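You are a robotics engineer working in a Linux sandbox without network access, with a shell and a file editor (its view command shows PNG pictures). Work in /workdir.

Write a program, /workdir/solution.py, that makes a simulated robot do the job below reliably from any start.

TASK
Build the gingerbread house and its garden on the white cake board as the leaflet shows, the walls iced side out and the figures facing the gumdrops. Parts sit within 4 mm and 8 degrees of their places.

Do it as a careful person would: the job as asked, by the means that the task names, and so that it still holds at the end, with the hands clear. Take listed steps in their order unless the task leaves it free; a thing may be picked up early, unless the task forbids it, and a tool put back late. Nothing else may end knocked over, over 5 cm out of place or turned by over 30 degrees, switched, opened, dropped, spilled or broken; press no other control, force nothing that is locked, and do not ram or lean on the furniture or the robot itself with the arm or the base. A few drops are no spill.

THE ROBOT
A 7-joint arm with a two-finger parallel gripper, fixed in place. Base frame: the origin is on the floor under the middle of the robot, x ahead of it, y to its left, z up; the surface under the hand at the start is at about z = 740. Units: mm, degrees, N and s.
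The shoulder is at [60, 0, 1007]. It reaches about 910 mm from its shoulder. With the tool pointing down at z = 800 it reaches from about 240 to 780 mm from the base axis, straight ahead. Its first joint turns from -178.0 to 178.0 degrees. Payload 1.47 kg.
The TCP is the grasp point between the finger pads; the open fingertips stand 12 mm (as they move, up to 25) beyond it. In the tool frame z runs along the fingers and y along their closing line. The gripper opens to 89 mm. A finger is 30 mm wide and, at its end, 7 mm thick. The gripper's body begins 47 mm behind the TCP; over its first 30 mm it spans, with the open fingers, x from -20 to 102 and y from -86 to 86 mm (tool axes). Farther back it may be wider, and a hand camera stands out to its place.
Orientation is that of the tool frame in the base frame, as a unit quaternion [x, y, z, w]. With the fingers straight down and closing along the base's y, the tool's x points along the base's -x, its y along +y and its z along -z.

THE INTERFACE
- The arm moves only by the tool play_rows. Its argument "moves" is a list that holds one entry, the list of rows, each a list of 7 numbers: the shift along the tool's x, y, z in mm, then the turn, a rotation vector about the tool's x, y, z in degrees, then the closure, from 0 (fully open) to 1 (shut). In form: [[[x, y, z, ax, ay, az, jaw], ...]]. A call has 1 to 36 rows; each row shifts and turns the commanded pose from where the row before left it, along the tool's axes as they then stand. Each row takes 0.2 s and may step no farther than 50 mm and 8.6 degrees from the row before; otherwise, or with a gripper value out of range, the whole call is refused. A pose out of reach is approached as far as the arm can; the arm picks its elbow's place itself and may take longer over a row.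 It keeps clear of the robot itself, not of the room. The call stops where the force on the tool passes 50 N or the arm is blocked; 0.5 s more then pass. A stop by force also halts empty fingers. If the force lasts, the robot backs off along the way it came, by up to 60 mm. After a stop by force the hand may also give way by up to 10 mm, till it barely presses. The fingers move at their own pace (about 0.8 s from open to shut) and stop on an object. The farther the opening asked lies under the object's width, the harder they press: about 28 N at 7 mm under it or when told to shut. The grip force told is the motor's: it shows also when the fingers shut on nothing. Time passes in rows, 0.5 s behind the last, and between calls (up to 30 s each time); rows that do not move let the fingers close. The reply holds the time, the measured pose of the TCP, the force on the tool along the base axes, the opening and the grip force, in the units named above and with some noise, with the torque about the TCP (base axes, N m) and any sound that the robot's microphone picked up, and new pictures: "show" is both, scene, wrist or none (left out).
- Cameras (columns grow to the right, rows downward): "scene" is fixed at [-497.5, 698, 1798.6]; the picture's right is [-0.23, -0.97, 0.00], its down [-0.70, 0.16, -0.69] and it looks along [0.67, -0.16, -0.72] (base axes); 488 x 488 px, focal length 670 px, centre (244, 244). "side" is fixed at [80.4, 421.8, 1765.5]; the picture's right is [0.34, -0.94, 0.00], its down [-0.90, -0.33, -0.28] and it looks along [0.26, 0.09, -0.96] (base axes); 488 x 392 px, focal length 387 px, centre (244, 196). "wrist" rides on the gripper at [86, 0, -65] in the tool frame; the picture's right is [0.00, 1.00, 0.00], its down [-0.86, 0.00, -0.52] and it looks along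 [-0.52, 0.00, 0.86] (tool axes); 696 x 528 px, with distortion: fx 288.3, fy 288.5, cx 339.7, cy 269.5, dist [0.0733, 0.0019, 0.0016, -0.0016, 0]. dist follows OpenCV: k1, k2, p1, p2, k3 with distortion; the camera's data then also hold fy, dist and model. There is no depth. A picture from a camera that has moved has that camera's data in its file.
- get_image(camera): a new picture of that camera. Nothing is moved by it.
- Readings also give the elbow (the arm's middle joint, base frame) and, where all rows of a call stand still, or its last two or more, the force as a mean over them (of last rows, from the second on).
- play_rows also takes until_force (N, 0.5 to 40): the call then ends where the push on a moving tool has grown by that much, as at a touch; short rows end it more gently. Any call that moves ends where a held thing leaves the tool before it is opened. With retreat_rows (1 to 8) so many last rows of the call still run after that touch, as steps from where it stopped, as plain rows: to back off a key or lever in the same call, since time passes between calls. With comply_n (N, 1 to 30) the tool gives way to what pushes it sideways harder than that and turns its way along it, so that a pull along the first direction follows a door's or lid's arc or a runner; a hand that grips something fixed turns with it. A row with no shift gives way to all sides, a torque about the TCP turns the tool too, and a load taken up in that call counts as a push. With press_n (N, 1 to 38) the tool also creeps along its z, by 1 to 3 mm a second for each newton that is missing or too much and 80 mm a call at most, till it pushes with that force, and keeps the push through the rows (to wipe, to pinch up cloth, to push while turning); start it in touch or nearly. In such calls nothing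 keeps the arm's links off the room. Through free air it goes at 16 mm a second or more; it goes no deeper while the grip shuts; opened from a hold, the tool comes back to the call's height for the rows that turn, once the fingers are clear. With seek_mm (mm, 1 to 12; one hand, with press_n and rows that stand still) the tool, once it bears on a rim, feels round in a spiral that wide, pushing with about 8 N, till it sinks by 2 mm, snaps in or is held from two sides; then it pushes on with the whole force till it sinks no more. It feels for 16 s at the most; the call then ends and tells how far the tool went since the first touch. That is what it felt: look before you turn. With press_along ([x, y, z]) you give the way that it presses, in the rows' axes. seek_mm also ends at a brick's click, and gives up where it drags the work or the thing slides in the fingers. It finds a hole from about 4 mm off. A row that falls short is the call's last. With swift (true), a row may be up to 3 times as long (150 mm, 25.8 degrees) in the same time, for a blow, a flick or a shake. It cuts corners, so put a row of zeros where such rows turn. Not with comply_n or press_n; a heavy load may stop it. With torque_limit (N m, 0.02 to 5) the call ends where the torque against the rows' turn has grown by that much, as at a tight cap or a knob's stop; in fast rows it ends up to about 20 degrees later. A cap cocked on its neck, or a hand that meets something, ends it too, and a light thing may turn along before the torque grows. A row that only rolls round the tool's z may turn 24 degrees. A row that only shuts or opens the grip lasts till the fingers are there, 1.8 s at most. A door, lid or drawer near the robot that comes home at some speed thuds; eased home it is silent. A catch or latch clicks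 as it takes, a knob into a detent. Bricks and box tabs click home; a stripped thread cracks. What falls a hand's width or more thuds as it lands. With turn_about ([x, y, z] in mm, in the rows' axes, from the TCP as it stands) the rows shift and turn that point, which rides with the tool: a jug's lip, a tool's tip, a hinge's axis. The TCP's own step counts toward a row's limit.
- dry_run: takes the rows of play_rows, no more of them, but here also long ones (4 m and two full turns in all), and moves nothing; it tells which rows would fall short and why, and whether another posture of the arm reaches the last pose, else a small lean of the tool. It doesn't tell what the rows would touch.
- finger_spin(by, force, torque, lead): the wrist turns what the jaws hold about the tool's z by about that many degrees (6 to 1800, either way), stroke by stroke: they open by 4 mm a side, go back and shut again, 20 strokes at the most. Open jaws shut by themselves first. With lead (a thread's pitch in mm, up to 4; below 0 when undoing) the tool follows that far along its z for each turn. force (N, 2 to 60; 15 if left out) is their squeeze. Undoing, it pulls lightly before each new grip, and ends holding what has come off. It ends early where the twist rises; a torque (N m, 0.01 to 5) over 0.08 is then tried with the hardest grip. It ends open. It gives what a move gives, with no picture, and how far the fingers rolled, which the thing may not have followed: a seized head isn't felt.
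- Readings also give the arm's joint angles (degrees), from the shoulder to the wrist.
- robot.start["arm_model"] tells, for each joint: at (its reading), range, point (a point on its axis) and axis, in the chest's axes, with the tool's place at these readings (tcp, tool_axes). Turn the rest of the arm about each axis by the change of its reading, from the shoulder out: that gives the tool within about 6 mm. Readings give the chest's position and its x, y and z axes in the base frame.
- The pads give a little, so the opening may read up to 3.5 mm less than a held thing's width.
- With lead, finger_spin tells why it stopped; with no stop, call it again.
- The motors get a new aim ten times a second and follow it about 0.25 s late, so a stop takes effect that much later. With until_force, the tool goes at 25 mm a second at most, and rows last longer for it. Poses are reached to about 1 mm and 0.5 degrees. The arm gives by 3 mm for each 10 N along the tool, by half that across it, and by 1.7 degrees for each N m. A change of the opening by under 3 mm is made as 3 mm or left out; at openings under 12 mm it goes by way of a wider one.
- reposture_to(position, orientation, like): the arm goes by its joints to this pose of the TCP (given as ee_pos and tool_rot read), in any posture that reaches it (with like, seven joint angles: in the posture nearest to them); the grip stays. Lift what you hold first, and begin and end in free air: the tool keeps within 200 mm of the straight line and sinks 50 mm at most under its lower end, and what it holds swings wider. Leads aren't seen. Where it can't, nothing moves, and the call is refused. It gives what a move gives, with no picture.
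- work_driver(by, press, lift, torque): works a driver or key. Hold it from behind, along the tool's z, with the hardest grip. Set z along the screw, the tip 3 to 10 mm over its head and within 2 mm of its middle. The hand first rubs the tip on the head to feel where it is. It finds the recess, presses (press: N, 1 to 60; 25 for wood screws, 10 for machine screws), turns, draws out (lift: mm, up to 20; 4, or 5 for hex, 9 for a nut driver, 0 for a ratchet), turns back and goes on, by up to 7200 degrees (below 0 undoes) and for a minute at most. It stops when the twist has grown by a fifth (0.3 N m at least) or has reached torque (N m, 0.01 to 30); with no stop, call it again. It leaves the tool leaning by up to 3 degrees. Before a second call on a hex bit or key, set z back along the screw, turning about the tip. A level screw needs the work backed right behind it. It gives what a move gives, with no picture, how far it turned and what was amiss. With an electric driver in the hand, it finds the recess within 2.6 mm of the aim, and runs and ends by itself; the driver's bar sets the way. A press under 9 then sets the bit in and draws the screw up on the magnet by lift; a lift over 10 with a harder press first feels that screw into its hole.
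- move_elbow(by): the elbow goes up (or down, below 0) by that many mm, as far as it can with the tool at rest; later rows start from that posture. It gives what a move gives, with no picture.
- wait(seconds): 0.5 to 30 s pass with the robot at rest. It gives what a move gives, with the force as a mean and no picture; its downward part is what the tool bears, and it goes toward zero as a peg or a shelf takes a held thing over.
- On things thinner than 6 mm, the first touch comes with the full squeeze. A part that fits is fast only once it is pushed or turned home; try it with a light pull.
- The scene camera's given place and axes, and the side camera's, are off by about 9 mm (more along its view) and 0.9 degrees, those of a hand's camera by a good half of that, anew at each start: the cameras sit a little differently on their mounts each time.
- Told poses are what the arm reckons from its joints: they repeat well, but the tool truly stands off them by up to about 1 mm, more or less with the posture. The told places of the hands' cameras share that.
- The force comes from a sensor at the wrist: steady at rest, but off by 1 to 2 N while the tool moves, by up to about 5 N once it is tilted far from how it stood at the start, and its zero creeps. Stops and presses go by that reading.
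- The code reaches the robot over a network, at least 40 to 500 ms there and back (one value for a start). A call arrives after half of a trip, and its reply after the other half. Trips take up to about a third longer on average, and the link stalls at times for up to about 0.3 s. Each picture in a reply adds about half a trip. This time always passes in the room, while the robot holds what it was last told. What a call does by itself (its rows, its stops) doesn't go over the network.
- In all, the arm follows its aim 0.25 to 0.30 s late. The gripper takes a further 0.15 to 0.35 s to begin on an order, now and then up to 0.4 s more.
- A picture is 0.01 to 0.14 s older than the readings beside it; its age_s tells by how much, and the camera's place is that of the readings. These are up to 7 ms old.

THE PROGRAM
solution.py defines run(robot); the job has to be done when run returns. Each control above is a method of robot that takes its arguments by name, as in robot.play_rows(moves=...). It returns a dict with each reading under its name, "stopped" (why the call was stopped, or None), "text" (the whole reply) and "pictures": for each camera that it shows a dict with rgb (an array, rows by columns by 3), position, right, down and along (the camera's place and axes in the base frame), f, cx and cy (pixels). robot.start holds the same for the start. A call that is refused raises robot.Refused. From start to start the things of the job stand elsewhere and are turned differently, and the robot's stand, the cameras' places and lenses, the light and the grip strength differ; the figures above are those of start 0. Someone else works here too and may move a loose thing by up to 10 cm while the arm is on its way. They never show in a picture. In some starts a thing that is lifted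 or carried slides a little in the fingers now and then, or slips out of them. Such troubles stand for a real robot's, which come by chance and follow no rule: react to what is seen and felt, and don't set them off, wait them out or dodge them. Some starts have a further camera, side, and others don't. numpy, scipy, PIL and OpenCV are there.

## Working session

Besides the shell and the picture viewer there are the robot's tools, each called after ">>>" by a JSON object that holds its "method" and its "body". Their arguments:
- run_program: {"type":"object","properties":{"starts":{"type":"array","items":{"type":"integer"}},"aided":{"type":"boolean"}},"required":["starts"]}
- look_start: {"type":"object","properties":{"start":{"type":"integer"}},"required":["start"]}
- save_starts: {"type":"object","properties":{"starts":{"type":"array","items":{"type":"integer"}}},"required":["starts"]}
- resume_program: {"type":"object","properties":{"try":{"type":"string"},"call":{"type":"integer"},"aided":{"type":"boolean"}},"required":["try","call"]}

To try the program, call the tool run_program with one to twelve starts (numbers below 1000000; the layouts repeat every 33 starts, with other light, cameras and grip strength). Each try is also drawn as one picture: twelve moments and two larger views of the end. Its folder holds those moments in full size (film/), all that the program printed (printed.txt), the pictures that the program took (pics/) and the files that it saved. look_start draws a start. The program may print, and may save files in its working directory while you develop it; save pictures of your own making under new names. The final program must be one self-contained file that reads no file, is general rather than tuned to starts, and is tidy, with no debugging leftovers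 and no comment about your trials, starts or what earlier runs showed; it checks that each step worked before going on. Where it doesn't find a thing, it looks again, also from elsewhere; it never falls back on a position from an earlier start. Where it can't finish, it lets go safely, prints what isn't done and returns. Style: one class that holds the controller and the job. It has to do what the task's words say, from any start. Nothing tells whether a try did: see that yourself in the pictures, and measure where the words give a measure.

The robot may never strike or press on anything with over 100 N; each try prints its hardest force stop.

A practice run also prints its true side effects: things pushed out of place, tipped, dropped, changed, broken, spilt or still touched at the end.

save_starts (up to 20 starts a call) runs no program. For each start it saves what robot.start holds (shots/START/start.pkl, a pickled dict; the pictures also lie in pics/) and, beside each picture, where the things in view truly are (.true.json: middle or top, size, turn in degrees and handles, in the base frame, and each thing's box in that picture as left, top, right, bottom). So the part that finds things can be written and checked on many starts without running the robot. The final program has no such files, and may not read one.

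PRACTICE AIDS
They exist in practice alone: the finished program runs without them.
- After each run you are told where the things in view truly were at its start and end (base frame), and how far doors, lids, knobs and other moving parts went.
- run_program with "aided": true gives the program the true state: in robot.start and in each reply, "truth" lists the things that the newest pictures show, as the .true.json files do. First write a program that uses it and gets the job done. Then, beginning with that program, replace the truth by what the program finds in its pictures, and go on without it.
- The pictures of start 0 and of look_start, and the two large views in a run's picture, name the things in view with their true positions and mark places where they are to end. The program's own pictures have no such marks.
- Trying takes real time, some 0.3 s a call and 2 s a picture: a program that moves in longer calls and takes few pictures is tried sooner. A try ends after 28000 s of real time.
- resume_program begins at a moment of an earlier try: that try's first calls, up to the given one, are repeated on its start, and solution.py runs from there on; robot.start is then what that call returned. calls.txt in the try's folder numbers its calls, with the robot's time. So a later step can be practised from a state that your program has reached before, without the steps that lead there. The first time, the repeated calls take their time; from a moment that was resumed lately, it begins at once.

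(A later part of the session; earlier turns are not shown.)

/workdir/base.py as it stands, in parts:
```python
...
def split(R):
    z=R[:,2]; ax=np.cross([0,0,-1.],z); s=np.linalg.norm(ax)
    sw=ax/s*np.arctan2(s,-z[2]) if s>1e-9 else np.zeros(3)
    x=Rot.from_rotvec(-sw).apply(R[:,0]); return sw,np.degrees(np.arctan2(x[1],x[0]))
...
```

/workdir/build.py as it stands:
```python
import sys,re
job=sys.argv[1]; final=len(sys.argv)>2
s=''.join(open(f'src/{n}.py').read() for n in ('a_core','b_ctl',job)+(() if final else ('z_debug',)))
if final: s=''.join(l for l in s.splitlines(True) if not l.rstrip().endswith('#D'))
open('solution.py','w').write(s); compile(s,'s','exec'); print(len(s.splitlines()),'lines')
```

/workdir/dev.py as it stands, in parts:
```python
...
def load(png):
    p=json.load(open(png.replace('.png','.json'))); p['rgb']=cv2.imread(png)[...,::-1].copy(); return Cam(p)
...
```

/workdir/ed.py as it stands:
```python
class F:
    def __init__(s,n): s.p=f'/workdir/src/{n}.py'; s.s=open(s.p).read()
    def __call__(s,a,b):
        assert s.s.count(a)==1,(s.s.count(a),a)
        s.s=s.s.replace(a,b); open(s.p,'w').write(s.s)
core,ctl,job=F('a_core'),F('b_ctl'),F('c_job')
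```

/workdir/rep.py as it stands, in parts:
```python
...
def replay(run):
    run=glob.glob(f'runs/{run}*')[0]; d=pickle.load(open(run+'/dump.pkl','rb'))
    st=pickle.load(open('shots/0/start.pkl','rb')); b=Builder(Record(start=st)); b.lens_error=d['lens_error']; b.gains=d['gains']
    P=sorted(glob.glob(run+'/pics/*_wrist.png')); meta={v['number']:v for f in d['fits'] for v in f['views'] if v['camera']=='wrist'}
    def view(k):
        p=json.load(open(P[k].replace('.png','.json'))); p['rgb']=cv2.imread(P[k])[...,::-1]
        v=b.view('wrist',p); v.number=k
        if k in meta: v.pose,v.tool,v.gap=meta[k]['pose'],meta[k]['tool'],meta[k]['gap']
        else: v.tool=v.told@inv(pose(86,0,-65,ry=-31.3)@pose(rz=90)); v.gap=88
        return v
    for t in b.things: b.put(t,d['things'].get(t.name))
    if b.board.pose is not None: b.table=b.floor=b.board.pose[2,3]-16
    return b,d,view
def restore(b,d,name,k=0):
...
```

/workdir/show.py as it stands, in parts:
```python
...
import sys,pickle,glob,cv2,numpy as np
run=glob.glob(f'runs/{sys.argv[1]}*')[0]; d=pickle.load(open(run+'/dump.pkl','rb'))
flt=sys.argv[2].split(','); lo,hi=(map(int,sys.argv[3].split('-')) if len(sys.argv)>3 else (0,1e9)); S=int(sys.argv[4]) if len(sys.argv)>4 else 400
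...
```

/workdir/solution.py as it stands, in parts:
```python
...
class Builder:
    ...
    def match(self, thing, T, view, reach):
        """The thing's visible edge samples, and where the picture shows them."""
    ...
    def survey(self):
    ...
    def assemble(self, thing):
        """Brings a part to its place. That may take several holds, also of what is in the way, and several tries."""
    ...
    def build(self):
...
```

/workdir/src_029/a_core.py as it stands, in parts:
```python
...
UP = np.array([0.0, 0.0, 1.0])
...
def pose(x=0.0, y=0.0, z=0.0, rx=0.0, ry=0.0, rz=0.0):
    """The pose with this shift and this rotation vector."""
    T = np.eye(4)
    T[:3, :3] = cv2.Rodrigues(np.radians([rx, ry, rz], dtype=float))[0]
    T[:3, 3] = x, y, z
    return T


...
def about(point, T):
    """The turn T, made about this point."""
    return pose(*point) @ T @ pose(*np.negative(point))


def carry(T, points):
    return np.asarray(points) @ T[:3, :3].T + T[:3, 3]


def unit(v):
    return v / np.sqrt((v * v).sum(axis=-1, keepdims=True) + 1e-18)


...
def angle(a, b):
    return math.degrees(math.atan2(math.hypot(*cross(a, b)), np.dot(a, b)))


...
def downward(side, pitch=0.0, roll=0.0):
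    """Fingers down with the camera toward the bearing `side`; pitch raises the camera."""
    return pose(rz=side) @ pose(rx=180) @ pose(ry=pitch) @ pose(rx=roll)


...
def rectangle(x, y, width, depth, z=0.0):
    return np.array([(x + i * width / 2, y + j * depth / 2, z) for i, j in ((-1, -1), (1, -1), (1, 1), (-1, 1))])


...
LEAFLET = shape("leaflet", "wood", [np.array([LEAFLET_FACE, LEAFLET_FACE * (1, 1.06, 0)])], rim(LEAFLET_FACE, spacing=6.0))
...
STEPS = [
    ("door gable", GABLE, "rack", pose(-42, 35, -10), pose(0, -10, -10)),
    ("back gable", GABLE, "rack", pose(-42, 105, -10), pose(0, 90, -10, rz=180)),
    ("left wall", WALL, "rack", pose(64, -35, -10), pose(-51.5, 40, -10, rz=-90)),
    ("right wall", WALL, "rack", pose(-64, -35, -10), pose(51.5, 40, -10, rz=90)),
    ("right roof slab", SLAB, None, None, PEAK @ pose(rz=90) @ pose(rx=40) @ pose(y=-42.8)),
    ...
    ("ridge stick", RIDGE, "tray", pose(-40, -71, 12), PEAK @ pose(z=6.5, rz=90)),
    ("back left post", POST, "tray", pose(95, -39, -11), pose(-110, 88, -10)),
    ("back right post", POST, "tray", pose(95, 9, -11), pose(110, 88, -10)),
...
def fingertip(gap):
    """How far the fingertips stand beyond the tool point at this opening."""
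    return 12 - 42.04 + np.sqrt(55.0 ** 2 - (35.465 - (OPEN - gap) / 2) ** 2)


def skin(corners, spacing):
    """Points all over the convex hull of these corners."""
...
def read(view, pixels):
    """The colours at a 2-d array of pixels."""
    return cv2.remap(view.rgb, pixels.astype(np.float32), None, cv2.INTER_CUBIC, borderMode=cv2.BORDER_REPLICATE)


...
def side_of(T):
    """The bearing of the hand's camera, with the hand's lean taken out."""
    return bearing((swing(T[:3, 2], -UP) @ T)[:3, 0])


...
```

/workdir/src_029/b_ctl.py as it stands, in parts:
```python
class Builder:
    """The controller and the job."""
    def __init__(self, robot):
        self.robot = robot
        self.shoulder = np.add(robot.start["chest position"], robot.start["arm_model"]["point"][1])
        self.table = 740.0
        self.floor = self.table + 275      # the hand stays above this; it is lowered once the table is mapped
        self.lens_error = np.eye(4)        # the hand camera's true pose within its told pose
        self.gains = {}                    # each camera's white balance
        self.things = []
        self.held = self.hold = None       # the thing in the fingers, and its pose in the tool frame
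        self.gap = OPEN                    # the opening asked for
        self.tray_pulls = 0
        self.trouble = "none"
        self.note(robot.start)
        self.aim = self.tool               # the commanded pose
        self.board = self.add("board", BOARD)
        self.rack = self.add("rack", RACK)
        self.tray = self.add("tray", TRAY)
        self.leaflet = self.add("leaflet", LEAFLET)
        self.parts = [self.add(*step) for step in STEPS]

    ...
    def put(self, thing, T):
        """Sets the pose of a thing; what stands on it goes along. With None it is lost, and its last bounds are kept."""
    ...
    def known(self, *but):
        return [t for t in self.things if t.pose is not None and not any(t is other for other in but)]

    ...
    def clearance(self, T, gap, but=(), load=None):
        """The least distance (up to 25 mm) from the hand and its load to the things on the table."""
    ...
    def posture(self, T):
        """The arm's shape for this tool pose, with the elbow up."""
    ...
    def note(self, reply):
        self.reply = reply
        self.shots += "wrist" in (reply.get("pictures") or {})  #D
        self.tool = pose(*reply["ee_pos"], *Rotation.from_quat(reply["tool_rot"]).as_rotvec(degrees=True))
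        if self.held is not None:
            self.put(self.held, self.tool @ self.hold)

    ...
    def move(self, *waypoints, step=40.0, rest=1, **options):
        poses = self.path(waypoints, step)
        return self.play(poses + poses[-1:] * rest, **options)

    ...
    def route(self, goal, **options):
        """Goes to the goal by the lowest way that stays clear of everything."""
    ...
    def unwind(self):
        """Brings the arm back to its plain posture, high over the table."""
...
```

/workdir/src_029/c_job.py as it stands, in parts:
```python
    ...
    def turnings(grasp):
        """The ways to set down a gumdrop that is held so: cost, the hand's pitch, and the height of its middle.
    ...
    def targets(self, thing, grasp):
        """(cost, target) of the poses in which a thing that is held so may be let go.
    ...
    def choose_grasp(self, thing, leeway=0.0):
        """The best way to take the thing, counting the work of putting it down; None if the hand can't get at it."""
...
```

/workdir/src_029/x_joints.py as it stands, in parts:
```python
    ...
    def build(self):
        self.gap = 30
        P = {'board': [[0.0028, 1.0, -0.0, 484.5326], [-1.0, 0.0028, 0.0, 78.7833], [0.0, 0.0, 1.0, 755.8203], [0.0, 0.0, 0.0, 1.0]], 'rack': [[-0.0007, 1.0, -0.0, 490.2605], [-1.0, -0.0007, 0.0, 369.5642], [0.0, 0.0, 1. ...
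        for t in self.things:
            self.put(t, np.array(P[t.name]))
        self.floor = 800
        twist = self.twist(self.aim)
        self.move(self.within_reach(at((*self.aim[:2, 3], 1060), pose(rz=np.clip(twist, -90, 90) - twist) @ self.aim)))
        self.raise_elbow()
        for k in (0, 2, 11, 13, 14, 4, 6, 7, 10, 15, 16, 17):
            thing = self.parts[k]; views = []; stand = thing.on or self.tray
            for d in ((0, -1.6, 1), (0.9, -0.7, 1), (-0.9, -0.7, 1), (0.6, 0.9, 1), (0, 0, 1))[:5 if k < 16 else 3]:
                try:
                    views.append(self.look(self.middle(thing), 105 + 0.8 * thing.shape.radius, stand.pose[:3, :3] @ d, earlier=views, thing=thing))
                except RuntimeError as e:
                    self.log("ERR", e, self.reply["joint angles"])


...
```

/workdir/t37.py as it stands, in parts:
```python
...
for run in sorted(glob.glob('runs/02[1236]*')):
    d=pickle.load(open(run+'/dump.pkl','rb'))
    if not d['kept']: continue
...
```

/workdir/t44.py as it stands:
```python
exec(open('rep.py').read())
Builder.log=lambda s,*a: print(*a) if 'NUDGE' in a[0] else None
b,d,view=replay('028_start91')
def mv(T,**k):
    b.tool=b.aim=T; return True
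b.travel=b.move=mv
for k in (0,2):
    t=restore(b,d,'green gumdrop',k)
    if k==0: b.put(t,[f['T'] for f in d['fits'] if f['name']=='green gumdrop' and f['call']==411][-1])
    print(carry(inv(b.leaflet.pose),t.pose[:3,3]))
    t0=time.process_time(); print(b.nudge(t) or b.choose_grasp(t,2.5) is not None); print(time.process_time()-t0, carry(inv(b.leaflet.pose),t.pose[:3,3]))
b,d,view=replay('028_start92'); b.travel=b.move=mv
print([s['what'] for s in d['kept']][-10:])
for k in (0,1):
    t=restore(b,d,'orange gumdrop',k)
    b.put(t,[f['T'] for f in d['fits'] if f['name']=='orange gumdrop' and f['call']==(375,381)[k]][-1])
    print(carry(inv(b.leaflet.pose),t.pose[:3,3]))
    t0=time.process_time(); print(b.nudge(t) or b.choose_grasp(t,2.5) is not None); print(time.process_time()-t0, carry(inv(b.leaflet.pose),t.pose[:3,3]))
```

View /workdir/runs/029_start73/film.png

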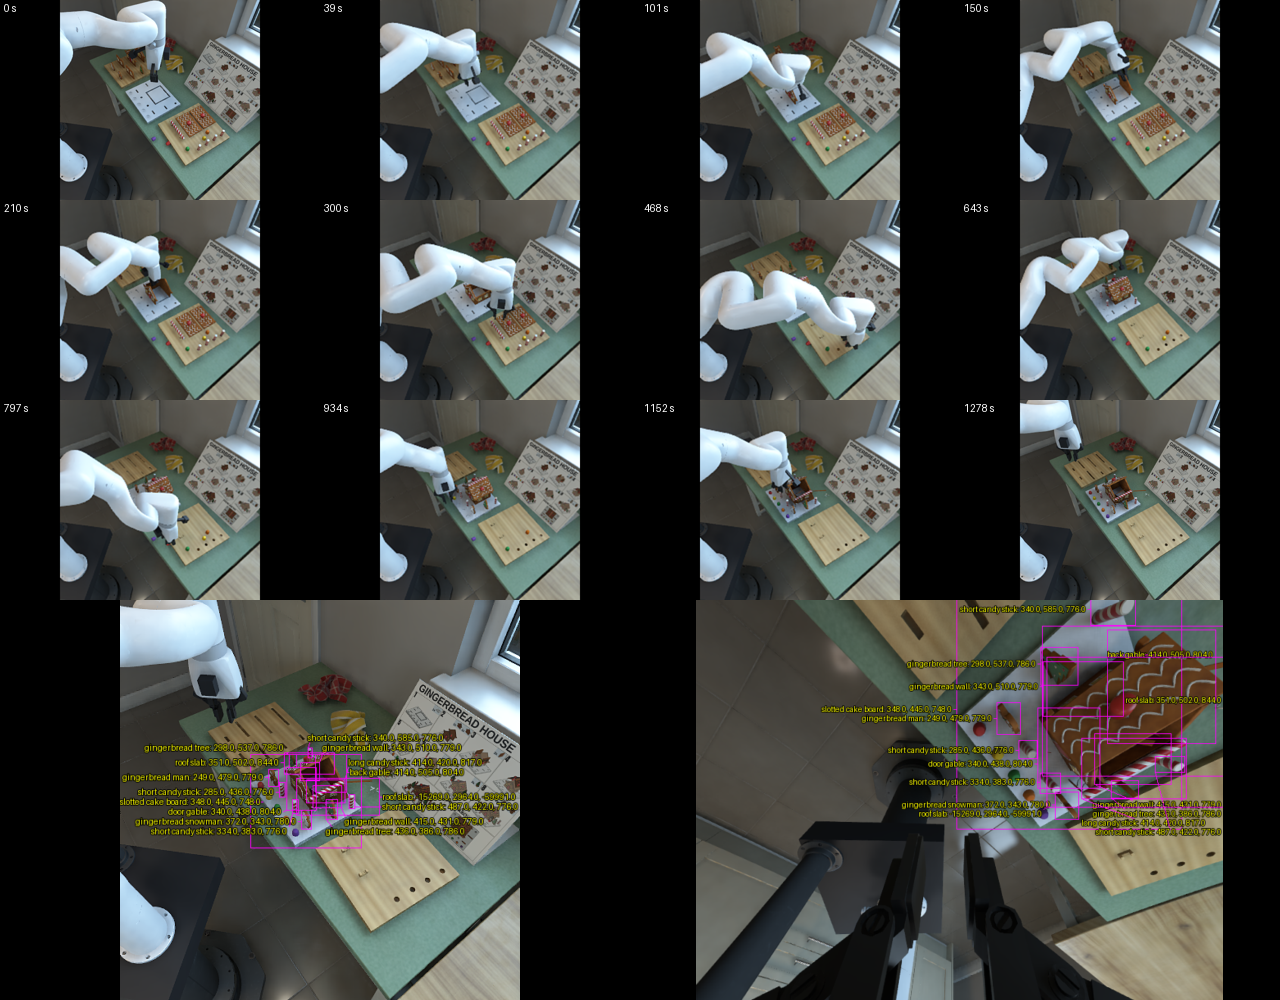

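```bash
cd /workdir && cat > t48.py <<'E'
exec(open('rep.py').read())
Builder.log=lambda s,*a: None
b,d,view=replay('029_start73')
st=pickle.load(open('shots/0/start.pkl','rb')); am=st['arm_model']; print({k:v for k,v in am.items()})
def fk(q):
    T=np.eye(4); pts=[]; axs=[]
    for p,a,q0,qq in zip(am['point'],am['axis'],am['at'],q):
        pts.append(carry(T,p)); axs.append(T[:3,:3]@a); T=T@about(p,pose(0,0,0,*(np.array(a)*(qq-q0))))
    return np.array(pts+[carry(T,am['tcp'])])+st['chest position'],np.array(axs)
t=restore(b,d,'purple gumdrop',1); B=inv(b.board.pose)
for tr in d['trail']:
    if 407<=tr[0]<=424:
        P,A=fk(tr[3]); arm=b.posture(tr[2])
        print(tr[0],np.round(tr[3]).astype(int),'elbow',carry(B,P[3]).round(),'model',carry(B,arm.elbow).round(),'j5',carry(B,P[4]).round(),'j6',carry(B,P[5]).round(),'model',carry(B,arm.wrist).round(),'j7',carry(B,P[6]).round(),'tcp',carry(B,P[7]).round(), round(b.clearance(tr[2],27,(t,)),1))
        if tr[0]==414: print(A@b.board.pose[:3,:3])
E
python t48.py; grep -l "leant on" runs/0*/log.txt
```

```text
{'at': [27.24, -2.43, 0.37, 115.51, 0.01, 66.93, -152.38], 'range': [[-175.0, 175.0], [-116.0, 118.0], [-175.0, 175.0], [-3.0, 181.0], [-175.0, 175.0], [-95.0, 178.0], [-175.0, 175.0]], 'point': [[60.0, 0.0, 0.0], [60.0, 0.0, 0.0], [48.9, -5.7, 292.7], [95.4, 18.6, 295.0], [401.6, 178.7, 232.0], [401.6, 178.7, 232.0], [468.9, 213.9, 135.0]], 'axis': [[0.0, 0.0, 1.0], [-0.4578, 0.8891, 0.0], [-0.0377, -0.0194, 0.9991], [-0.4634, 0.8861, -0.0003], [0.8153, 0.4263, -0.392], [-0.4634, 0.8862, -0.0001], [0.0, -0.0001, -1.0]], 'slides': [False, False, False, False, False, False, False], 'tcp': [468.9, 213.9, -14.8], 'tool_axes': [[-1.0, 0.0002, 0.0], [0.0002, 1.0, -0.0001], [0.0, -0.0001, -1.0]]}
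407 [  53   38  -30  101   24   48 -106] elbow [ 122. -294.  454.] model [ 191. -313.  466.] j5 [249. -20. 276.] j6 [249. -20. 276.] model [268. -28. 276.] j7 [288.  45. 179.] tcp [289.  45.  29.] 3.3
408 [  53   38  -30  101   24   48 -106] elbow [ 122. -294.  454.] model [ 191. -313.  466.] j5 [249. -20. 276.] j6 [249. -20. 276.] model [268. -28. 276.] j7 [288.  45. 179.] tcp [289.  45.  29.] 3.2
409 [  56   33  -34   99   22   54 -104] elbow [ 119. -314.  473.] model [ 185. -332.  484.] j5 [250. -20. 330.] j6 [250. -20. 330.] model [267. -27. 330.] j7 [287.  46. 233.] tcp [288.  46.  84.] 25.0
410 [ 46  44 -35  91  29  55 -89] elbow [ 152. -277.  434.] model [ 227. -311.  452.] j5 [335. -13. 292.] j6 [335. -13. 292.] model [354. -25. 292.] j7 [386.  44. 195.] tcp [386.  43.  45.] 19.9
411 [  44   33  -26  103   19   48 -141] elbow [ 152. -311.  471.] model [ 206. -332.  478.] j5 [298. -44. 296.] j6 [298. -44. 296.] model [313. -51. 296.] j7 [341.  19. 199.] tcp [341.  20.  49.] 24.4
412 [ 96  90 -83  87  29  71  87] elbow [ -71. -298.  247.] model [ 112. -266.  417.] j5 [ 48.  29. 204.] j6 [ 48.  29. 204.] model [ 80.  42. 253.] j7 [150.  81. 158.] tcp [276.  48.  83.] 25.0
413 [ 96  90 -82  87  29  70  88] elbow [ -70. -298.  242.] model [ 112. -262.  411.] j5 [ 48.  29. 192.] j6 [ 48.  29. 192.] model [ 81.  43. 241.] j7 [149.  81. 145.] tcp [275.  49.  70.] 25.0
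414 [ 95  94 -80  85  31  69  91] elbow [ -66. -296.  223.] model [ 111. -251.  391.] j5 [ 51.  29. 156.] j6 [ 51.  29. 156.] model [ 83.  45. 204.] j7 [150.  82. 107.] tcp [276.  49.  31.] 4.6
[[-0.    0.    1.  ]
 [-0.6  -0.8  -0.  ]
 [-0.8   0.6  -0.06]
 [-0.06 -0.18 -0.98]
 [ 0.53  0.83 -0.18]
 [-0.49  0.12 -0.86]
 [ 0.84 -0.21 -0.5 ]]
415 [ 95  94 -80  85  31  69  91] elbow [ -66. -296.  223.] model [ 112. -251.  391.] j5 [ 51.  29. 156.] j6 [ 51.  29. 156.] model [ 83.  45. 204.] j7 [150.  82. 107.] tcp [276.  50.  31.] 4.4
416 [ 95  94 -80  85  31  69  91] elbow [ -66. -296.  223.] model [ 112. -250.  391.] j5 [ 51.  29. 156.] j6 [ 51.  29. 156.] model [ 83.  45. 204.] j7 [150.  82. 107.] tcp [276.  50.  31.] 4.4
417 [ 95  94 -80  84  31  70  91] elbow [ -64. -294.  223.] model [ 111. -249.  389.] j5 [ 50.  31. 156.] j6 [ 50.  31. 156.] model [ 82.  47. 203.] j7 [151.  83. 106.] tcp [276.  50.  32.] 5.3
418 [ 95  94 -79  85  31  69  91] elbow [ -66. -296.  220.] model [ 111. -249.  388.] j5 [ 49.  28. 149.] j6 [ 49.  28. 149.] model [ 82.  45. 197.] j7 [149.  81. 100.] tcp [275.  48.  26.] -0.6
419 [ 95  94 -79  85  31  70  91] elbow [ -64. -294.  221.] model [ 111. -248.  387.] j5 [ 50.  30. 151.] j6 [ 50.  30. 151.] model [ 83.  47. 198.] j7 [150.  82. 101.] tcp [275.  48.  26.] -0.6
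420 [ 95  94 -79  84  31  70  91] elbow [ -64. -294.  220.] model [ 110. -247.  385.] j5 [ 49.  31. 150.] j6 [ 49.  31. 150.] model [ 81.  48. 197.] j7 [150.  82. 100.] tcp [276.  48.  26.] -0.6
421 [ 96  94 -79  86  31  68  91] elbow [ -67. -297.  221.] model [ 111. -249.  389.] j5 [ 49.  27. 150.] j6 [ 49.  27. 150.] model [ 82.  44. 198.] j7 [149.  80. 101.] tcp [275.  48.  27.] -0.4
422 [ 95  94 -79  85  31  69  91] elbow [ -65. -295.  223.] model [ 112. -249.  389.] j5 [ 51.  29. 153.] j6 [ 51.  29. 153.] model [ 85.  46. 201.] j7 [151.  81. 103.] tcp [276.  48.  27.] 0.5
423 [ 95  94 -79  85  31  69  91] elbow [ -65. -295.  223.] model [ 112. -249.  389.] j5 [ 52.  29. 153.] j6 [ 52.  29. 153.] model [ 85.  46. 201.] j7 [152.  81. 103.] tcp [276.  47.  27.] 0.4
424 [ 95  92 -80  86  30  70  90] elbow [ -66. -295.  230.] model [ 112. -253.  397.] j5 [ 51.  30. 167.] j6 [ 51.  30. 167.] model [ 84.  46. 214.] j7 [151.  81. 117.] tcp [276.  48.  42.] 14.7
runs/026_start68/log.txt
runs/029_start73/log.txt
```

```bash
cd /workdir && grep -l move_elbow src/*.py t*.py runs/*/calls.txt 2>/dev/null | head; grep -B6 -A4 "leant on" runs/026_start68/log.txt | cut -c1-170 | head -24; cat > t49.py <<'E'
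exec(open('rep.py').read())
Builder.log=lambda s,*a: None
st=pickle.load(open('shots/0/start.pkl','rb')); am=st['arm_model']
def fk(q):
    T=np.eye(4); pts=[]
    for p,a,q0,qq in zip(am['point'],am['axis'],am['at'],q):
        pts.append(carry(T,p)); T=T@about(p,pose(0,0,0,*(np.array(a)*(qq-q0))))
    return np.array(pts+[carry(T,am['tcp'])])
from scipy.spatial import cKDTree
rows=[]; sw=[]
for run in sorted(glob.glob('runs/02[689]*')):
    try: b,d,view=replay(run[5:])
    except Exception as e: continue
    if not d['kept']: continue
    restore(b,d,d['kept'][0]['what'][0]); B=b.board.pose
    house=cKDTree(np.concatenate([carry(B@g,f.edges[:,0]) for _,f,_,_,g in STEPS[:7]]+[carry(B@g,f.solids[1].reshape(-1,3)) for _,f,_,_,g in STEPS[4:6]]))
    leaf=cKDTree(carry(b.leaflet.pose,skin(LEAFLET.corners,8)))
    t_roof=[k['time'] for k in d['kept'] if k['what'][0]=='back left post']; t_roof=t_roof[0] if t_roof else 1e9
    best={}
    for tr in d['trail']:
        if tr[1]<60: continue
        P=fk(tr[3])+b.shoulder-(60,0,0); arm=b.posture(tr[2])
        pts=np.linspace(P[4],P[3],8)
        dev=norm(P[3]-arm.elbow); sw.append((dev,tr[3][2],tr[3][1],P[3][2]-arm.elbow[2]))
        for nm,tree in (('house',house),('leaf',leaf)):
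            if nm=='house' and tr[1]<t_roof: continue
            dd=tree.query(pts)[0]; m=tree.query(np.linspace(arm.wrist,arm.elbow,8))[0].min()
            if dd.min()<best.get(nm,(999,))[0]: best[nm]=(round(dd.min()),round(m),int(dd.argmin()),tr[0],round(dev),round(angle(tr[2][:3,2],-UP)),round(tr[3][2]))
    rows+= [(v,k,run[5:]) for k,v in best.items()]
for r in sorted(rows)[:16]: print(r)
sw=np.array(sw); print('elbow dev pct',np.percentile(sw[:,0],[50,75,90,99,100]).round(),'drop',np.percentile(-sw[:,3],[50,75,90,99,100]).round())
E
python t49.py
```

```text
src/x_joints.py
runs/015_start1/calls.txt
runs/015_start2/calls.txt
runs/018_start1/calls.txt
runs/018_start2/calls.txt
runs/019_start2/calls.txt
runs/020_start1/calls.txt
runs/020_start2/calls.txt
runs/020_start9/calls.txt
[367 857s]   laid [-0.32 -0.37  0.17] STOP [0.1, 0.6, 0.3]
[369 861s] == yellow gumdrop 1
[371 870s]   gumdrop yellow gumdrop [312.48  64.15   8.69] axis [-0.96  0.27 -0.05] 0.84 next 0.48
[371 870s]   refresh tray [-0.55 -0.1   0.06] [-0.03  0.01  0.36] 0.9
[371 870s]   grasp yellow gumdrop 28.01 side -15.8 tilt 60.0 span 498.56 room 2.64 [-10.    -0.    21.46] 19.44
[372 878s]   measure yellow gumdrop [ 547.01 -234.32  765.93] [-0.03  0.07  0.16] [-0.73  1.61 -0.  ] 0.77 (0.7588735621334288, 46)
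[374 883s] TEXT ['the wrist leant on something, up to 20 N']
[374 883s] OFF [ 5.25 -1.82 -3.3 ] [ 0.31 -0.23  0.62] [56.8, 93.7, -78.0, 105.5, 36.5, 55.0, 82.1]
[374 883s]   down [ 5.24 -1.82 -3.3 ] None [0.0, 0.9, -0.5]
[375 884s] TEXT ['the wrist leant on something, up to 20 N']
[375 884s] FIND yellow gumdrop
[376 887s] unwind [56.9, 43.3, -107.1, 106.0, 40.8, 89.5, 67.9]
[376 890s] unwound [-24.7, -3.8, 0.4, 109.1, -0.1, 74.7, 100.2] []
[377 892s]   spots yellow gumdrop [(0.73, array([312.,  64.,   9.]))]
((50, 104, 0, 418, 249, 60, -79), 'house', '029_start73')
((52, 133, 2, 374, 319, 60, -78), 'house', '026_start68')
((70, 110, 0, 365, 205, 60, -68), 'house', '026_start61')
((82, 119, 0, 436, 212, 60, -64), 'house', '028_start56')
((93, 101, 0, 346, 44, 60, -26), 'house', '029_start78')
((94, 119, 0, 418, 180, 60, -55), 'house', '028_start48')
((95, 114, 0, 387, 112, 60, -46), 'house', '026_start65')
((108, 120, 0, 430, 104, 60, -37), 'house', '028_start55')
((116, 133, 0, 394, 95, 60, -35), 'house', '028_start95')
((122, 138, 0, 435, 99, 60, -36), 'house', '026_start67')
((127, 175, 0, 369, 213, 45, -65), 'house', '029_start70')
((130, 128, 0, 426, 21, 60, 9), 'house', '029_start72')
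((149, 201, 2, 390, 238, 36, -73), 'house', '029_start71')
((167, 179, 0, 374, 74, 45, -30), 'house', '026_start66')
((169, 168, 0, 333, 50, 45, -25), 'house', '026_start69')
((172, 174, 0, 363, 109, 60, -40), 'leaf', '026_start67')
elbow dev pct [ 19.  40.  65. 151. 320.] drop [  1.   4.  11.  55. 220.]
```

```bash
cd /workdir && grep -n -B8 -A6 move_elbow src/x_joints.py | cut -c1-160; grep -n -B10 -A6 move_elbow src_020/b_ctl.py | cut -c1-200; grep -h -i "elbow" runs/020_start*/log.txt runs/019*/log.txt runs/018*/log.txt| cut -c1-250 | head -12
```

```text
449-            if thing.done:
450-                return
451-
452-    def view_from(self, T):
453-        self.travel(T, rest=1)
454-        j = self.reply["joint angles"]
455-        self.log(j, "bearing", bearing(T[:3, 3] - 247 * T[:3, 2] - self.shoulder), "twist", self.twist(T), "span", self.posture(T).span, "roll", self.postur
456-        if abs(j[2]) > 70:
457:            self.note(self.robot.move_elbow(by=200)); self.aim = self.tool
458-            j = self.reply["joint angles"]
459-            self.log("   raised", j, self.extra(), (inv(T) @ self.tool)[:3, 3], "elbow low", self.posture(T).elbow[2] - self.reply["elbow"][2])
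460-        if abs(j[2]) > 70:
461-            self.travel(self.within_reach(at((*T[:2, 3], 1000), T)))
462-            T = self.tool
463-            b = bearing(T[:3, 3] - 247 * T[:3, 2] - self.shoulder)
196-            raise RuntimeError("there is no clear way")
197-        self.move(*best, **options)
198-
199-    def tidy_arm(self):
200-        """Brings the elbow back up, and unwinds the shoulder in free air where it has wound itself round."""
201-        def wound():
202-            return abs(self.reply["joint angles"][2]) > 70
203-
204-        if wound() or self.posture(self.tool).elbow[2] - self.reply["elbow"][2] > 12:
205-            self.log("elbow", self.reply["joint angles"])  #D
206:            self.note(self.robot.move_elbow(by=200))
207-            self.log("elbow", self.reply["joint angles"], self.extra())  #D
208-            self.aim = self.tool
209-        if wound():
210-            above = at((*self.aim[:2, 3], self.table + 400), self.aim)
211-            self.travel(self.within_reach(above))
212-            joints = self.reply["joint angles"]
[1 6s] elbow [-81.9, -28.9, 54.2, 113.9, 23.2, 84.6, 69.3]
[1 8s] elbow [-30.9, -15.0, 15.5, 115.1, 4.0, 79.6, 86.6] ['out of reach, approached as far as the arm can: row 1']
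[1 7s] elbow [-83.2, -33.5, 56.5, 115.5, 27.6, 85.0, 65.1]
[1 8s] elbow [-38.0, -16.5, 24.7, 116.9, 6.9, 78.0, 83.6] ['out of reach, approached as far as the arm can: row 1']
[5 24s] elbow [-45.7, -18.3, 82.7, 88.9, 6.0, 77.6, 38.8]
[5 26s] elbow [-43.3, -12.9, 84.8, 89.0, -0.5, 77.3, 43.2] ['out of reach, approached as far as the arm can: row 1']
[37 128s] elbow [175.1, -70.9, -88.0, 78.4, -83.3, 92.0, -54.6]
[37 129s] elbow [175.3, -66.4, -93.3, 78.4, -78.0, 88.0, -55.2] ['out of reach, approached as far as the arm can: row 1']
[38 130s] elbow [175.3, -62.4, -92.9, 76.7, -74.1, 89.6, -56.9]
[38 132s] elbow [175.3, -62.5, -92.9, 76.7, -74.1, 89.6, -56.9] ['out of reach, approached as far as the arm can: row 1']
[39 133s] elbow [175.5, -61.5, -92.4, 75.7, -73.4, 90.7, -56.9]
[39 134s] elbow [175.5, -61.5, -92.4, 75.7, -73.4, 90.7, -57.0] ['out of reach, approached as far as the arm can: row 1']
```

```bash
cd /workdir && python - <<'E'
from ed import *
ctl('''        slack = np.append(points[:, 3], [60] * 5)
        points = np.concatenate([carry(T, points[:, :3]), np.linspace(arm.wrist, arm.elbow, 5)])
''','''        slack = np.append(points[:, 3], [95] + [60] * 5)      # the wrist may swing round the hand's axis
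        points = np.concatenate([carry(T, points[:, :3]), [arm.hub], np.linspace(arm.wrist, arm.elbow, 5)])
''')
ctl('''twist=angle(offset, T[:3, 0]), wrist=self.shoulder + wrist,''','''twist=angle(offset, T[:3, 0]), hub=self.shoulder + hub, wrist=self.shoulder + wrist,''')
ctl('''        """Takes the route to the goal. Rows wind the shoulder round by and by, so it is first unwound where needed."""''',
'''        """Takes the route to the goal. Rows wind the shoulder round and let the elbow sag; both are put right."""''')
ctl('''                self.unwind()
        self.route(goal, **options)
''','''                self.unwind()
        self.route(goal, **options)
        sag = self.posture(goal).elbow[2] - self.reply["elbow"][2]
        if sag > 50:
            self.log("SAG", sag, self.reply["joint angles"])  #D
            self.note(self.robot.move_elbow(by=float(sag)))
            self.log("  raised", self.posture(goal).elbow[2] - self.reply["elbow"][2], self.reply["joint angles"], (self.tool - goal)[:3, 3], self.extra())  #D
            self.aim = self.tool
            self.move(goal, **options)
''')
ctl('''            if stopped or "out of reach" in self.reply["text"]:
''','''            if "leant on" in self.reply["text"] and not self.leaning:
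                self.aim = self.tool
                raise RuntimeError("the arm touched something")
            if stopped or "out of reach" in self.reply["text"]:
''')
E
cat > t50.py <<'E'
exec(open('rep.py').read())
Builder.log=lambda s,*a: None
for run,call in (('029_start73',418),('026_start68',374),('026_start61',365),('028_start56',436),('029_start78',346),('028_start48',418),('026_start65',387),('028_start55',430),('028_start95',394),('026_start67',435)):
    b,d,view=replay(run); tr=[t for t in d['trail'] if t[0]==call][0]
    k=[k for k in d['kept'] if k['time']<=tr[1]][-1]; t=restore(b,d,k['what'][0],[s for s in d['kept'] if s['what'][0]==k['what'][0]].index(k))
    T=[f['T'] for f in d['fits'] if f['name']==t.name and f['call']<=call][-1]; b.put(t,T)
    hub=np.append(b.posture(tr[2]).hub,1); dist=min((f@hub).max() for o in b.known(t) for f in o.hulls)
    g=b.choose_grasp(t); B=inv(b.board.pose)
    print(run,k['what'],'hub',round(dist),carry(B,T[:3,3]).round(),(B@T)[:3,2],'->',None if g is None else (round(angle((T@g)[:3,2],-UP)),round(side_of(B@T@g)),round(b.turnings(g)[0].min())))
E
python t50.py
```

```text
029_start73 ('purple gumdrop', 1) hub 69 [289.  45.   9.] [-0.97  0.25 -0.04] -> (0, 165, 30)
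026_start68 ('yellow gumdrop', 1) hub 95 [312.  64.   9.] [-0.96  0.26 -0.07] -> (45, -15, 22)
026_start61 ('green gumdrop', 1) hub 80 [278. -16.   9.] [-0.88  0.48 -0.03] -> (45, -28, 22)
028_start56 ('purple gumdrop', 0) hub 78 [284. -32.  36.] [ 0.39 -0.23  0.89] -> (30, -30, 0)
029_start78 ('red gumdrop', 1) hub 84 [281.  -3.   9.] [-0.85  0.52 -0.03] -> (45, -32, 22)
028_start48 ('orange gumdrop', 0) hub 72 [279. -35.  30.] [ 0.86 -0.5  -0.1 ] -> (60, 150, 20)
026_start65 ('orange gumdrop', 1) hub 84 [297. -36.   9.] [-0.85  0.52 -0.06] -> (45, -45, 24)
028_start55 ('orange gumdrop', 1) hub 77 [282. -35.   9.] [-0.86  0.51 -0.03] -> (45, -31, 22)
028_start95 ('orange gumdrop', 1) hub 84 [297. -42.   8.] [-0.74  0.67 -0.03] -> (45, -42, 22)
026_start67 ('purple gumdrop', 0) hub 91 [299. -39.  30.] [ 0.71 -0.7  -0.09] -> (60, 135, 20)
```

```bash
cd /workdir && grep -ln "kept" *.py src/*.py; python - <<'E'
from ed import *
ctl(''' and not self.leaning:''',''':''')
job('''                    awkward = 4 * abs(T[:3, 2] @ unit(spot - self.shoulder)) if cost >= 30 else 0
                    targets.append((cost + rank / 2 + awkward,''','''                    # On its side, it is best taken again if it lies across the arm and points away from the house.
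                    awkward = 4 * abs(T[:3, 2] @ unit(spot - self.shoulder)) + 3 * (T[:3, 2] @ self.board.pose[:3, 0] < 0)
                    targets.append((cost + rank / 2 + awkward * (cost >= 30),''')
job('''        for sign, pitch, roll in itertools.product((1, -1), range(-30, 46, 15), (0, 20, 35, 45)):
            T = downward(-90 * sign, pitch, roll * sign) @ pose(pitch / 5, 0, -fingertip(0))
            tips = carry(T, rectangle(0, 0, 30, 14, fingertip(0)))
            stroke = [way @ pose(x - tips[:, 0].max(), 0, -tips[:, 2].min()) @ T for x in (-14, length - 9.5)]
            cost = abs(pitch) / 20 + abs(roll - 25) / 20 + sum(map(self.strain, stroke))
            strokes += [(cost + 2 * abs(aside), [pose(*(aside * (10 - abs(pitch) / 8) * way[:3, 1])) @ T for T in stroke])
                        for aside in (0, -0.5, 0.5, -1, 1)]
''','''        for sign, pitch, roll, aside in itertools.product((1, -1), (0, -15, 15), (10, 20, 35, 45), (0, -5, 5, -10, 10, -12, 12)):
            T = downward(-90 * sign, pitch, roll * sign) @ pose(z=-fingertip(0))
            tips = carry(T, rectangle(0, 0, 30, 14, fingertip(0)))
            stroke = [way @ pose(x - tips[:, 0].max(), aside, -tips[:, 2].min()) @ T for x in (-14, length - 9.5)]
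            strokes.append((abs(pitch) / 10 + abs(roll - 25) / 20 + abs(aside) / 4 + sum(map(self.strain, stroke)), stroke))
''')
job('self.move(end, step=2.5, until_force=3)','self.move(end, step=2.5, until_force=4)')
job('''self.log("  NUDGE", (end - start)[:3, 3] @ self.board.pose[:3, :3], angle''','''self.log("  NUDGE", (end - start)[:3, 3] @ self.board.pose[:3, :3], carry(inv(start), here[:3, 3]), angle''')
E
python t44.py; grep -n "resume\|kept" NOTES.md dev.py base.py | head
```

```text
rep.py
solution.py
t17.py
t28.py
t37.py
t44.py
t49.py
t50.py
src/b_ctl.py
src/x_shapes.py
src/x_survey.py
src/z_debug.py
[224.56  11.44   8.59]
  NUDGE [31.48 31.45 -0.  ] [-11.82 -18.56  33.39] 24.81421690459227 0.2937310309175891 1.7411809548975725
True
9.368657489 [253.7   38.85   8.59]
[246.57  42.7    8.49]
True
10.585368888000001 [246.57  42.7    8.49]
[('snowman', 0), ('red gumdrop', 0), ('red gumdrop', 1), ('yellow gumdrop', 0), ('green gumdrop', 0), ('orange gumdrop', 0), ('orange gumdrop', 1), ('orange gumdrop', 2), ('orange gumdrop', 3), ('purple gumdrop', 0)]
[196.36 -10.16   7.94]
  NUDGE [44.5  -0.06  0.  ] [ -5.26 -20.63  27.54] 17.963860129831346 1.9132118039611965 1.7411809548974588
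True
3.8637869669999994 [236.25  -7.21   7.94]
[199.64  -9.8    7.9 ]
  NUDGE [57.49 15.32  0.  ] [ -0.13 -19.5   30.82] 24.81421690459227 1.4866793574174015 1.7411809548975725
True
4.008375792999999 [251.57   8.31   7.9 ]
```

```bash
cd /workdir && cat > t51.py <<'E'
exec(open('rep.py').read())
for run,name,c0,cs in (('028_start91','green gumdrop',411,(412,413,414)),('028_start92','orange gumdrop',375,(377,378)),('028_start92','orange gumdrop',381,(383,384)),('029_start124','green gumdrop',371,(373,374)),('029_start124','green gumdrop',377,(379,380))):
    b,d,view=replay(run); G=[f['T'] for f in d['fits'] if f['name']==name and f['call']==c0][-1]
    for tr in d['trail']:
        if tr[0] in cs[-2:]:
            T=tr[2]; print(run,tr[0],'gum in tool',carry(inv(T),G[:3,3]).round(1),'axis',(inv(T)@G)[:3,2],'up in tool',T[2,:3],'F',tr[4], 'F tool',np.array(tr[4])@T[:3,:3])
E
python t51.py
```

```text
028_start91 413 gum in tool [ -9.7 -19.4  32.7] axis [ 0.51  0.78 -0.36] up in tool [-0.26 -0.33 -0.91] F [0.1, -0.2, -1.3] F tool [0.53 0.32 1.17]
028_start91 414 gum in tool [-9.9 23.1 17.7] axis [ 0.51  0.78 -0.36] up in tool [-0.26 -0.33 -0.91] F [-0.4, -0.5, -1.1] F tool [0.77 0.7  0.74]
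028_start92 377 gum in tool [ -5.7 -20.8  22.6] axis [ 0.98 -0.07 -0.2 ] up in tool [-0.26  0.   -0.97] F [0.0, -1.1, -0.4] F tool [ 0.86 -0.78  0.19]
028_start92 378 gum in tool [ -5.9 -15.8  23.4] axis [ 0.98 -0.07 -0.2 ] up in tool [-0.26  0.   -0.97] F [-0.2, -1.1, -0.2] F tool [ 0.94 -0.64 -0.04]
028_start92 383 gum in tool [ 9.9 18.7 33.4] axis [-0.97 -0.05 -0.22] up in tool [ 0.26  0.33 -0.91] F [0.1, -0.8, -0.4] F tool [-0.72  0.38  0.37]
028_start92 384 gum in tool [  9.9 -23.2  18.1] axis [-0.97 -0.05 -0.23] up in tool [ 0.26  0.33 -0.91] F [0.1, -0.7, -0.5] F tool [-0.67  0.29  0.47]
029_start124 373 gum in tool [-5.5 18.8 31.3] axis [-0.4  -0.69 -0.6 ] up in tool [ 0.71  0.24 -0.66] F [0.4, 0.6, 1.5] F tool [ 1.49  0.59 -0.46]
029_start124 374 gum in tool [-6.8 11.3 28.7] axis [-0.4  -0.69 -0.6 ] up in tool [ 0.71  0.24 -0.66] F [0.5, 0.5, 1.0] F tool [ 1.06  0.59 -0.16]
029_start124 379 gum in tool [  0.3 -13.8  38. ] axis [ 0.23  0.71 -0.67] up in tool [-0.5  -0.5  -0.71] F [0.4, 0.5, 1.0] F tool [-0.82 -0.81 -0.26]
029_start124 380 gum in tool [ 0.8 -3.  31.8] axis [ 0.23  0.71 -0.67] up in tool [-0.5  -0.5  -0.71] F [0.5, 0.4, 1.0] F tool [-0.72 -0.91 -0.27]
```

```bash
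cd /workdir && python - <<'E'
from ed import *
job("(10, 20, 35, 45), (0, -5, 5, -10, 10, -12, 12)):","(0, 20, 35), (0, -5, 5, -10, 10)):")
job("abs(roll - 25) / 20","abs(roll - 20) / 15")
E
python t44.py; cat > mkresume.py <<'E'
"""mkresume.py RUN part k : dev solution.py that takes up the state kept at that attempt; prints the call to resume from"""
import sys,pickle,glob,os,re
run=glob.glob(f'runs/{sys.argv[1]}*')[0]; d=pickle.load(open(run+'/dump.pkl','rb'))
st=[s for s in d['kept'] if s['what'][0]==sys.argv[2]][int(sys.argv[3])]
os.system('python build.py c_job')
open('solution.py','a').write(f'''
ST={st!r}
def _survey(b):
    for t in b.things: t.on=None
    for t,(T,on,done) in zip(b.things,ST['things']): b.put(t,None if T is None else np.array(T))
    for t,(T,on,done) in zip(b.things,ST['things']): t.on=on and getattr(b,on); t.done=done
    b.aim=np.array(ST['aim']); b.gap=ST['gap']; b.shoulder=np.array(ST['shoulder']); b.table=b.floor=ST['table']
    b.lens_error=np.array(ST['lens']); b.gains['wrist']=np.array(ST['gains']); b.tray_pulls=ST['pulls']
Builder.survey=_survey
def _build(b):
    b.survey()
    for p in b.parts:
        if p.name in {sys.argv[4:] or [sys.argv[2]]!r}: b.assemble(p)
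    print([p.name for p in b.parts if not p.done])
Builder.build=_build
''')
calls=[l.split() for l in open(run+'/calls.txt') if re.match(r'\d+ ',l)]
print(st['time'],[c for c in calls if abs(float(c[1])-st['time'])<0.3])
E
python mkresume.py 029_start124 "green gumdrop" 0
```

```text
[224.56  11.44   8.59]
  NUDGE [31.48 31.45 -0.  ] [ -9.89 -18.74  32.91] 24.81421690459227 0.2912882999696838 0.8422283538704676
True
7.133711282 [253.7   38.85   8.59]
[246.57  42.7    8.49]
True
6.443044323 [246.57  42.7    8.49]
[('snowman', 0), ('red gumdrop', 0), ('red gumdrop', 1), ('yellow gumdrop', 0), ('green gumdrop', 0), ('orange gumdrop', 0), ('orange gumdrop', 1), ('orange gumdrop', 2), ('orange gumdrop', 3), ('purple gumdrop', 0)]
[196.36 -10.16   7.94]
  NUDGE [44.5  -0.06  0.  ] [ -5.57 -21.    22.77] 14.999999999999998 1.1020467956684716 1.7411809548974588
True
2.3944042330000013 [236.25  -7.21   7.94]
[199.64  -9.8    7.9 ]
  NUDGE [57.49 15.32  0.  ] [ -0.13 -19.5   30.82] 24.81421690459227 1.4866793574174015 1.7411809548975725
True
2.4999603760000007 [251.57   8.31   7.9 ]
1725 lines
875.7 [['369', '875.7', 's', 'play_rows']]
```

>>> {"method": "resume_program", "body": {"try": "029_start124", "call": 369}}

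```text
start 124: the program ran to its end; ended at 1009 s after 49 calls; force stops 0; side effects: none; picture: runs/030_start124/film.png
truly, at the start (base frame, mm): slotted cake board middle [410.0, 382.0, 748.0], turned -45.0 degrees; back gable middle [235.0, 677.0, 804.0], turned -45.0 degrees; door gable middle [186.0, 627.0, 804.0], turned -45.0 degrees; gingerbread wall middle [121.0, 593.0, 779.0], turned -45.0 degrees; gingerbread wall middle [211.0, 503.0, 779.0], turned -45.0 degrees; gingerbread tree middle [330.0, 582.0, 786.0], turned -45.0 degrees; gingerbread tree middle [281.0, 532.0, 786.0], turned -45.0 degrees; gingerbread man middle [156.0, 467.0, 779.0], turned -45.0 degrees; gingerbread snowman middle [85.0, 537.0, 780.0], turned -45.0 degrees; roof slab middle [638.0, 256.0, 767.0], turned -45.0 degrees; roof slab middle [574.0, 192.0, 767.0], turned -45.0 degrees; long candy stick middle [523.0, 141.0, 768.0], turned 45.0 degrees; short candy stick middle [742.0, 170.0, 775.0], turned 135.0 degrees; short candy stick middle [709.0, 136.0, 775.0], turned 135.0 degrees; short candy stick middle [675.0, 102.0, 775.0], turned 135.0 degrees; short candy stick middle [641.0, 68.0, 775.0], turned 135.0 degrees
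truly, at the end (base frame, mm): slotted cake board middle [410.0, 382.0, 748.0], turned -45.0 degrees; back gable middle [473.0, 446.0, 804.0], turned 135.0 degrees; door gable middle [402.0, 375.0, 804.0], turned -45.0 degrees; gingerbread wall middle [476.0, 374.0, 779.0], turned 45.0 degrees; gingerbread wall middle [402.0, 446.0, 779.0], turned -135.0 degrees; gingerbread tree middle [501.0, 327.0, 786.0], turned -45.0 degrees; gingerbread tree middle [356.0, 472.0, 786.0], turned -45.0 degrees; gingerbread man middle [310.0, 411.0, 779.0], turned -45.0 degrees; gingerbread snowman middle [439.0, 282.0, 780.0], turned -45.0 degrees; roof slab middle [410.0, 439.0, 844.0], turned -135.0 degrees; roof slab middle [466.0, 382.0, 844.0], turned 45.0 degrees; long candy stick middle [439.0, 411.0, 869.0], turned 135.0 degrees; short candy stick middle [399.0, 320.0, 776.0], turned 120.0 degrees; short candy stick middle [348.0, 370.0, 776.0], turned 150.0 degrees; short candy stick middle [550.0, 366.0, 776.0], turned 165.0 degrees; short candy stick middle [394.0, 522.0, 776.0], turned 90.0 degrees
['orange gumdrop', 'purple gumdrop']
cpu 13 calls 49 shots 17
```

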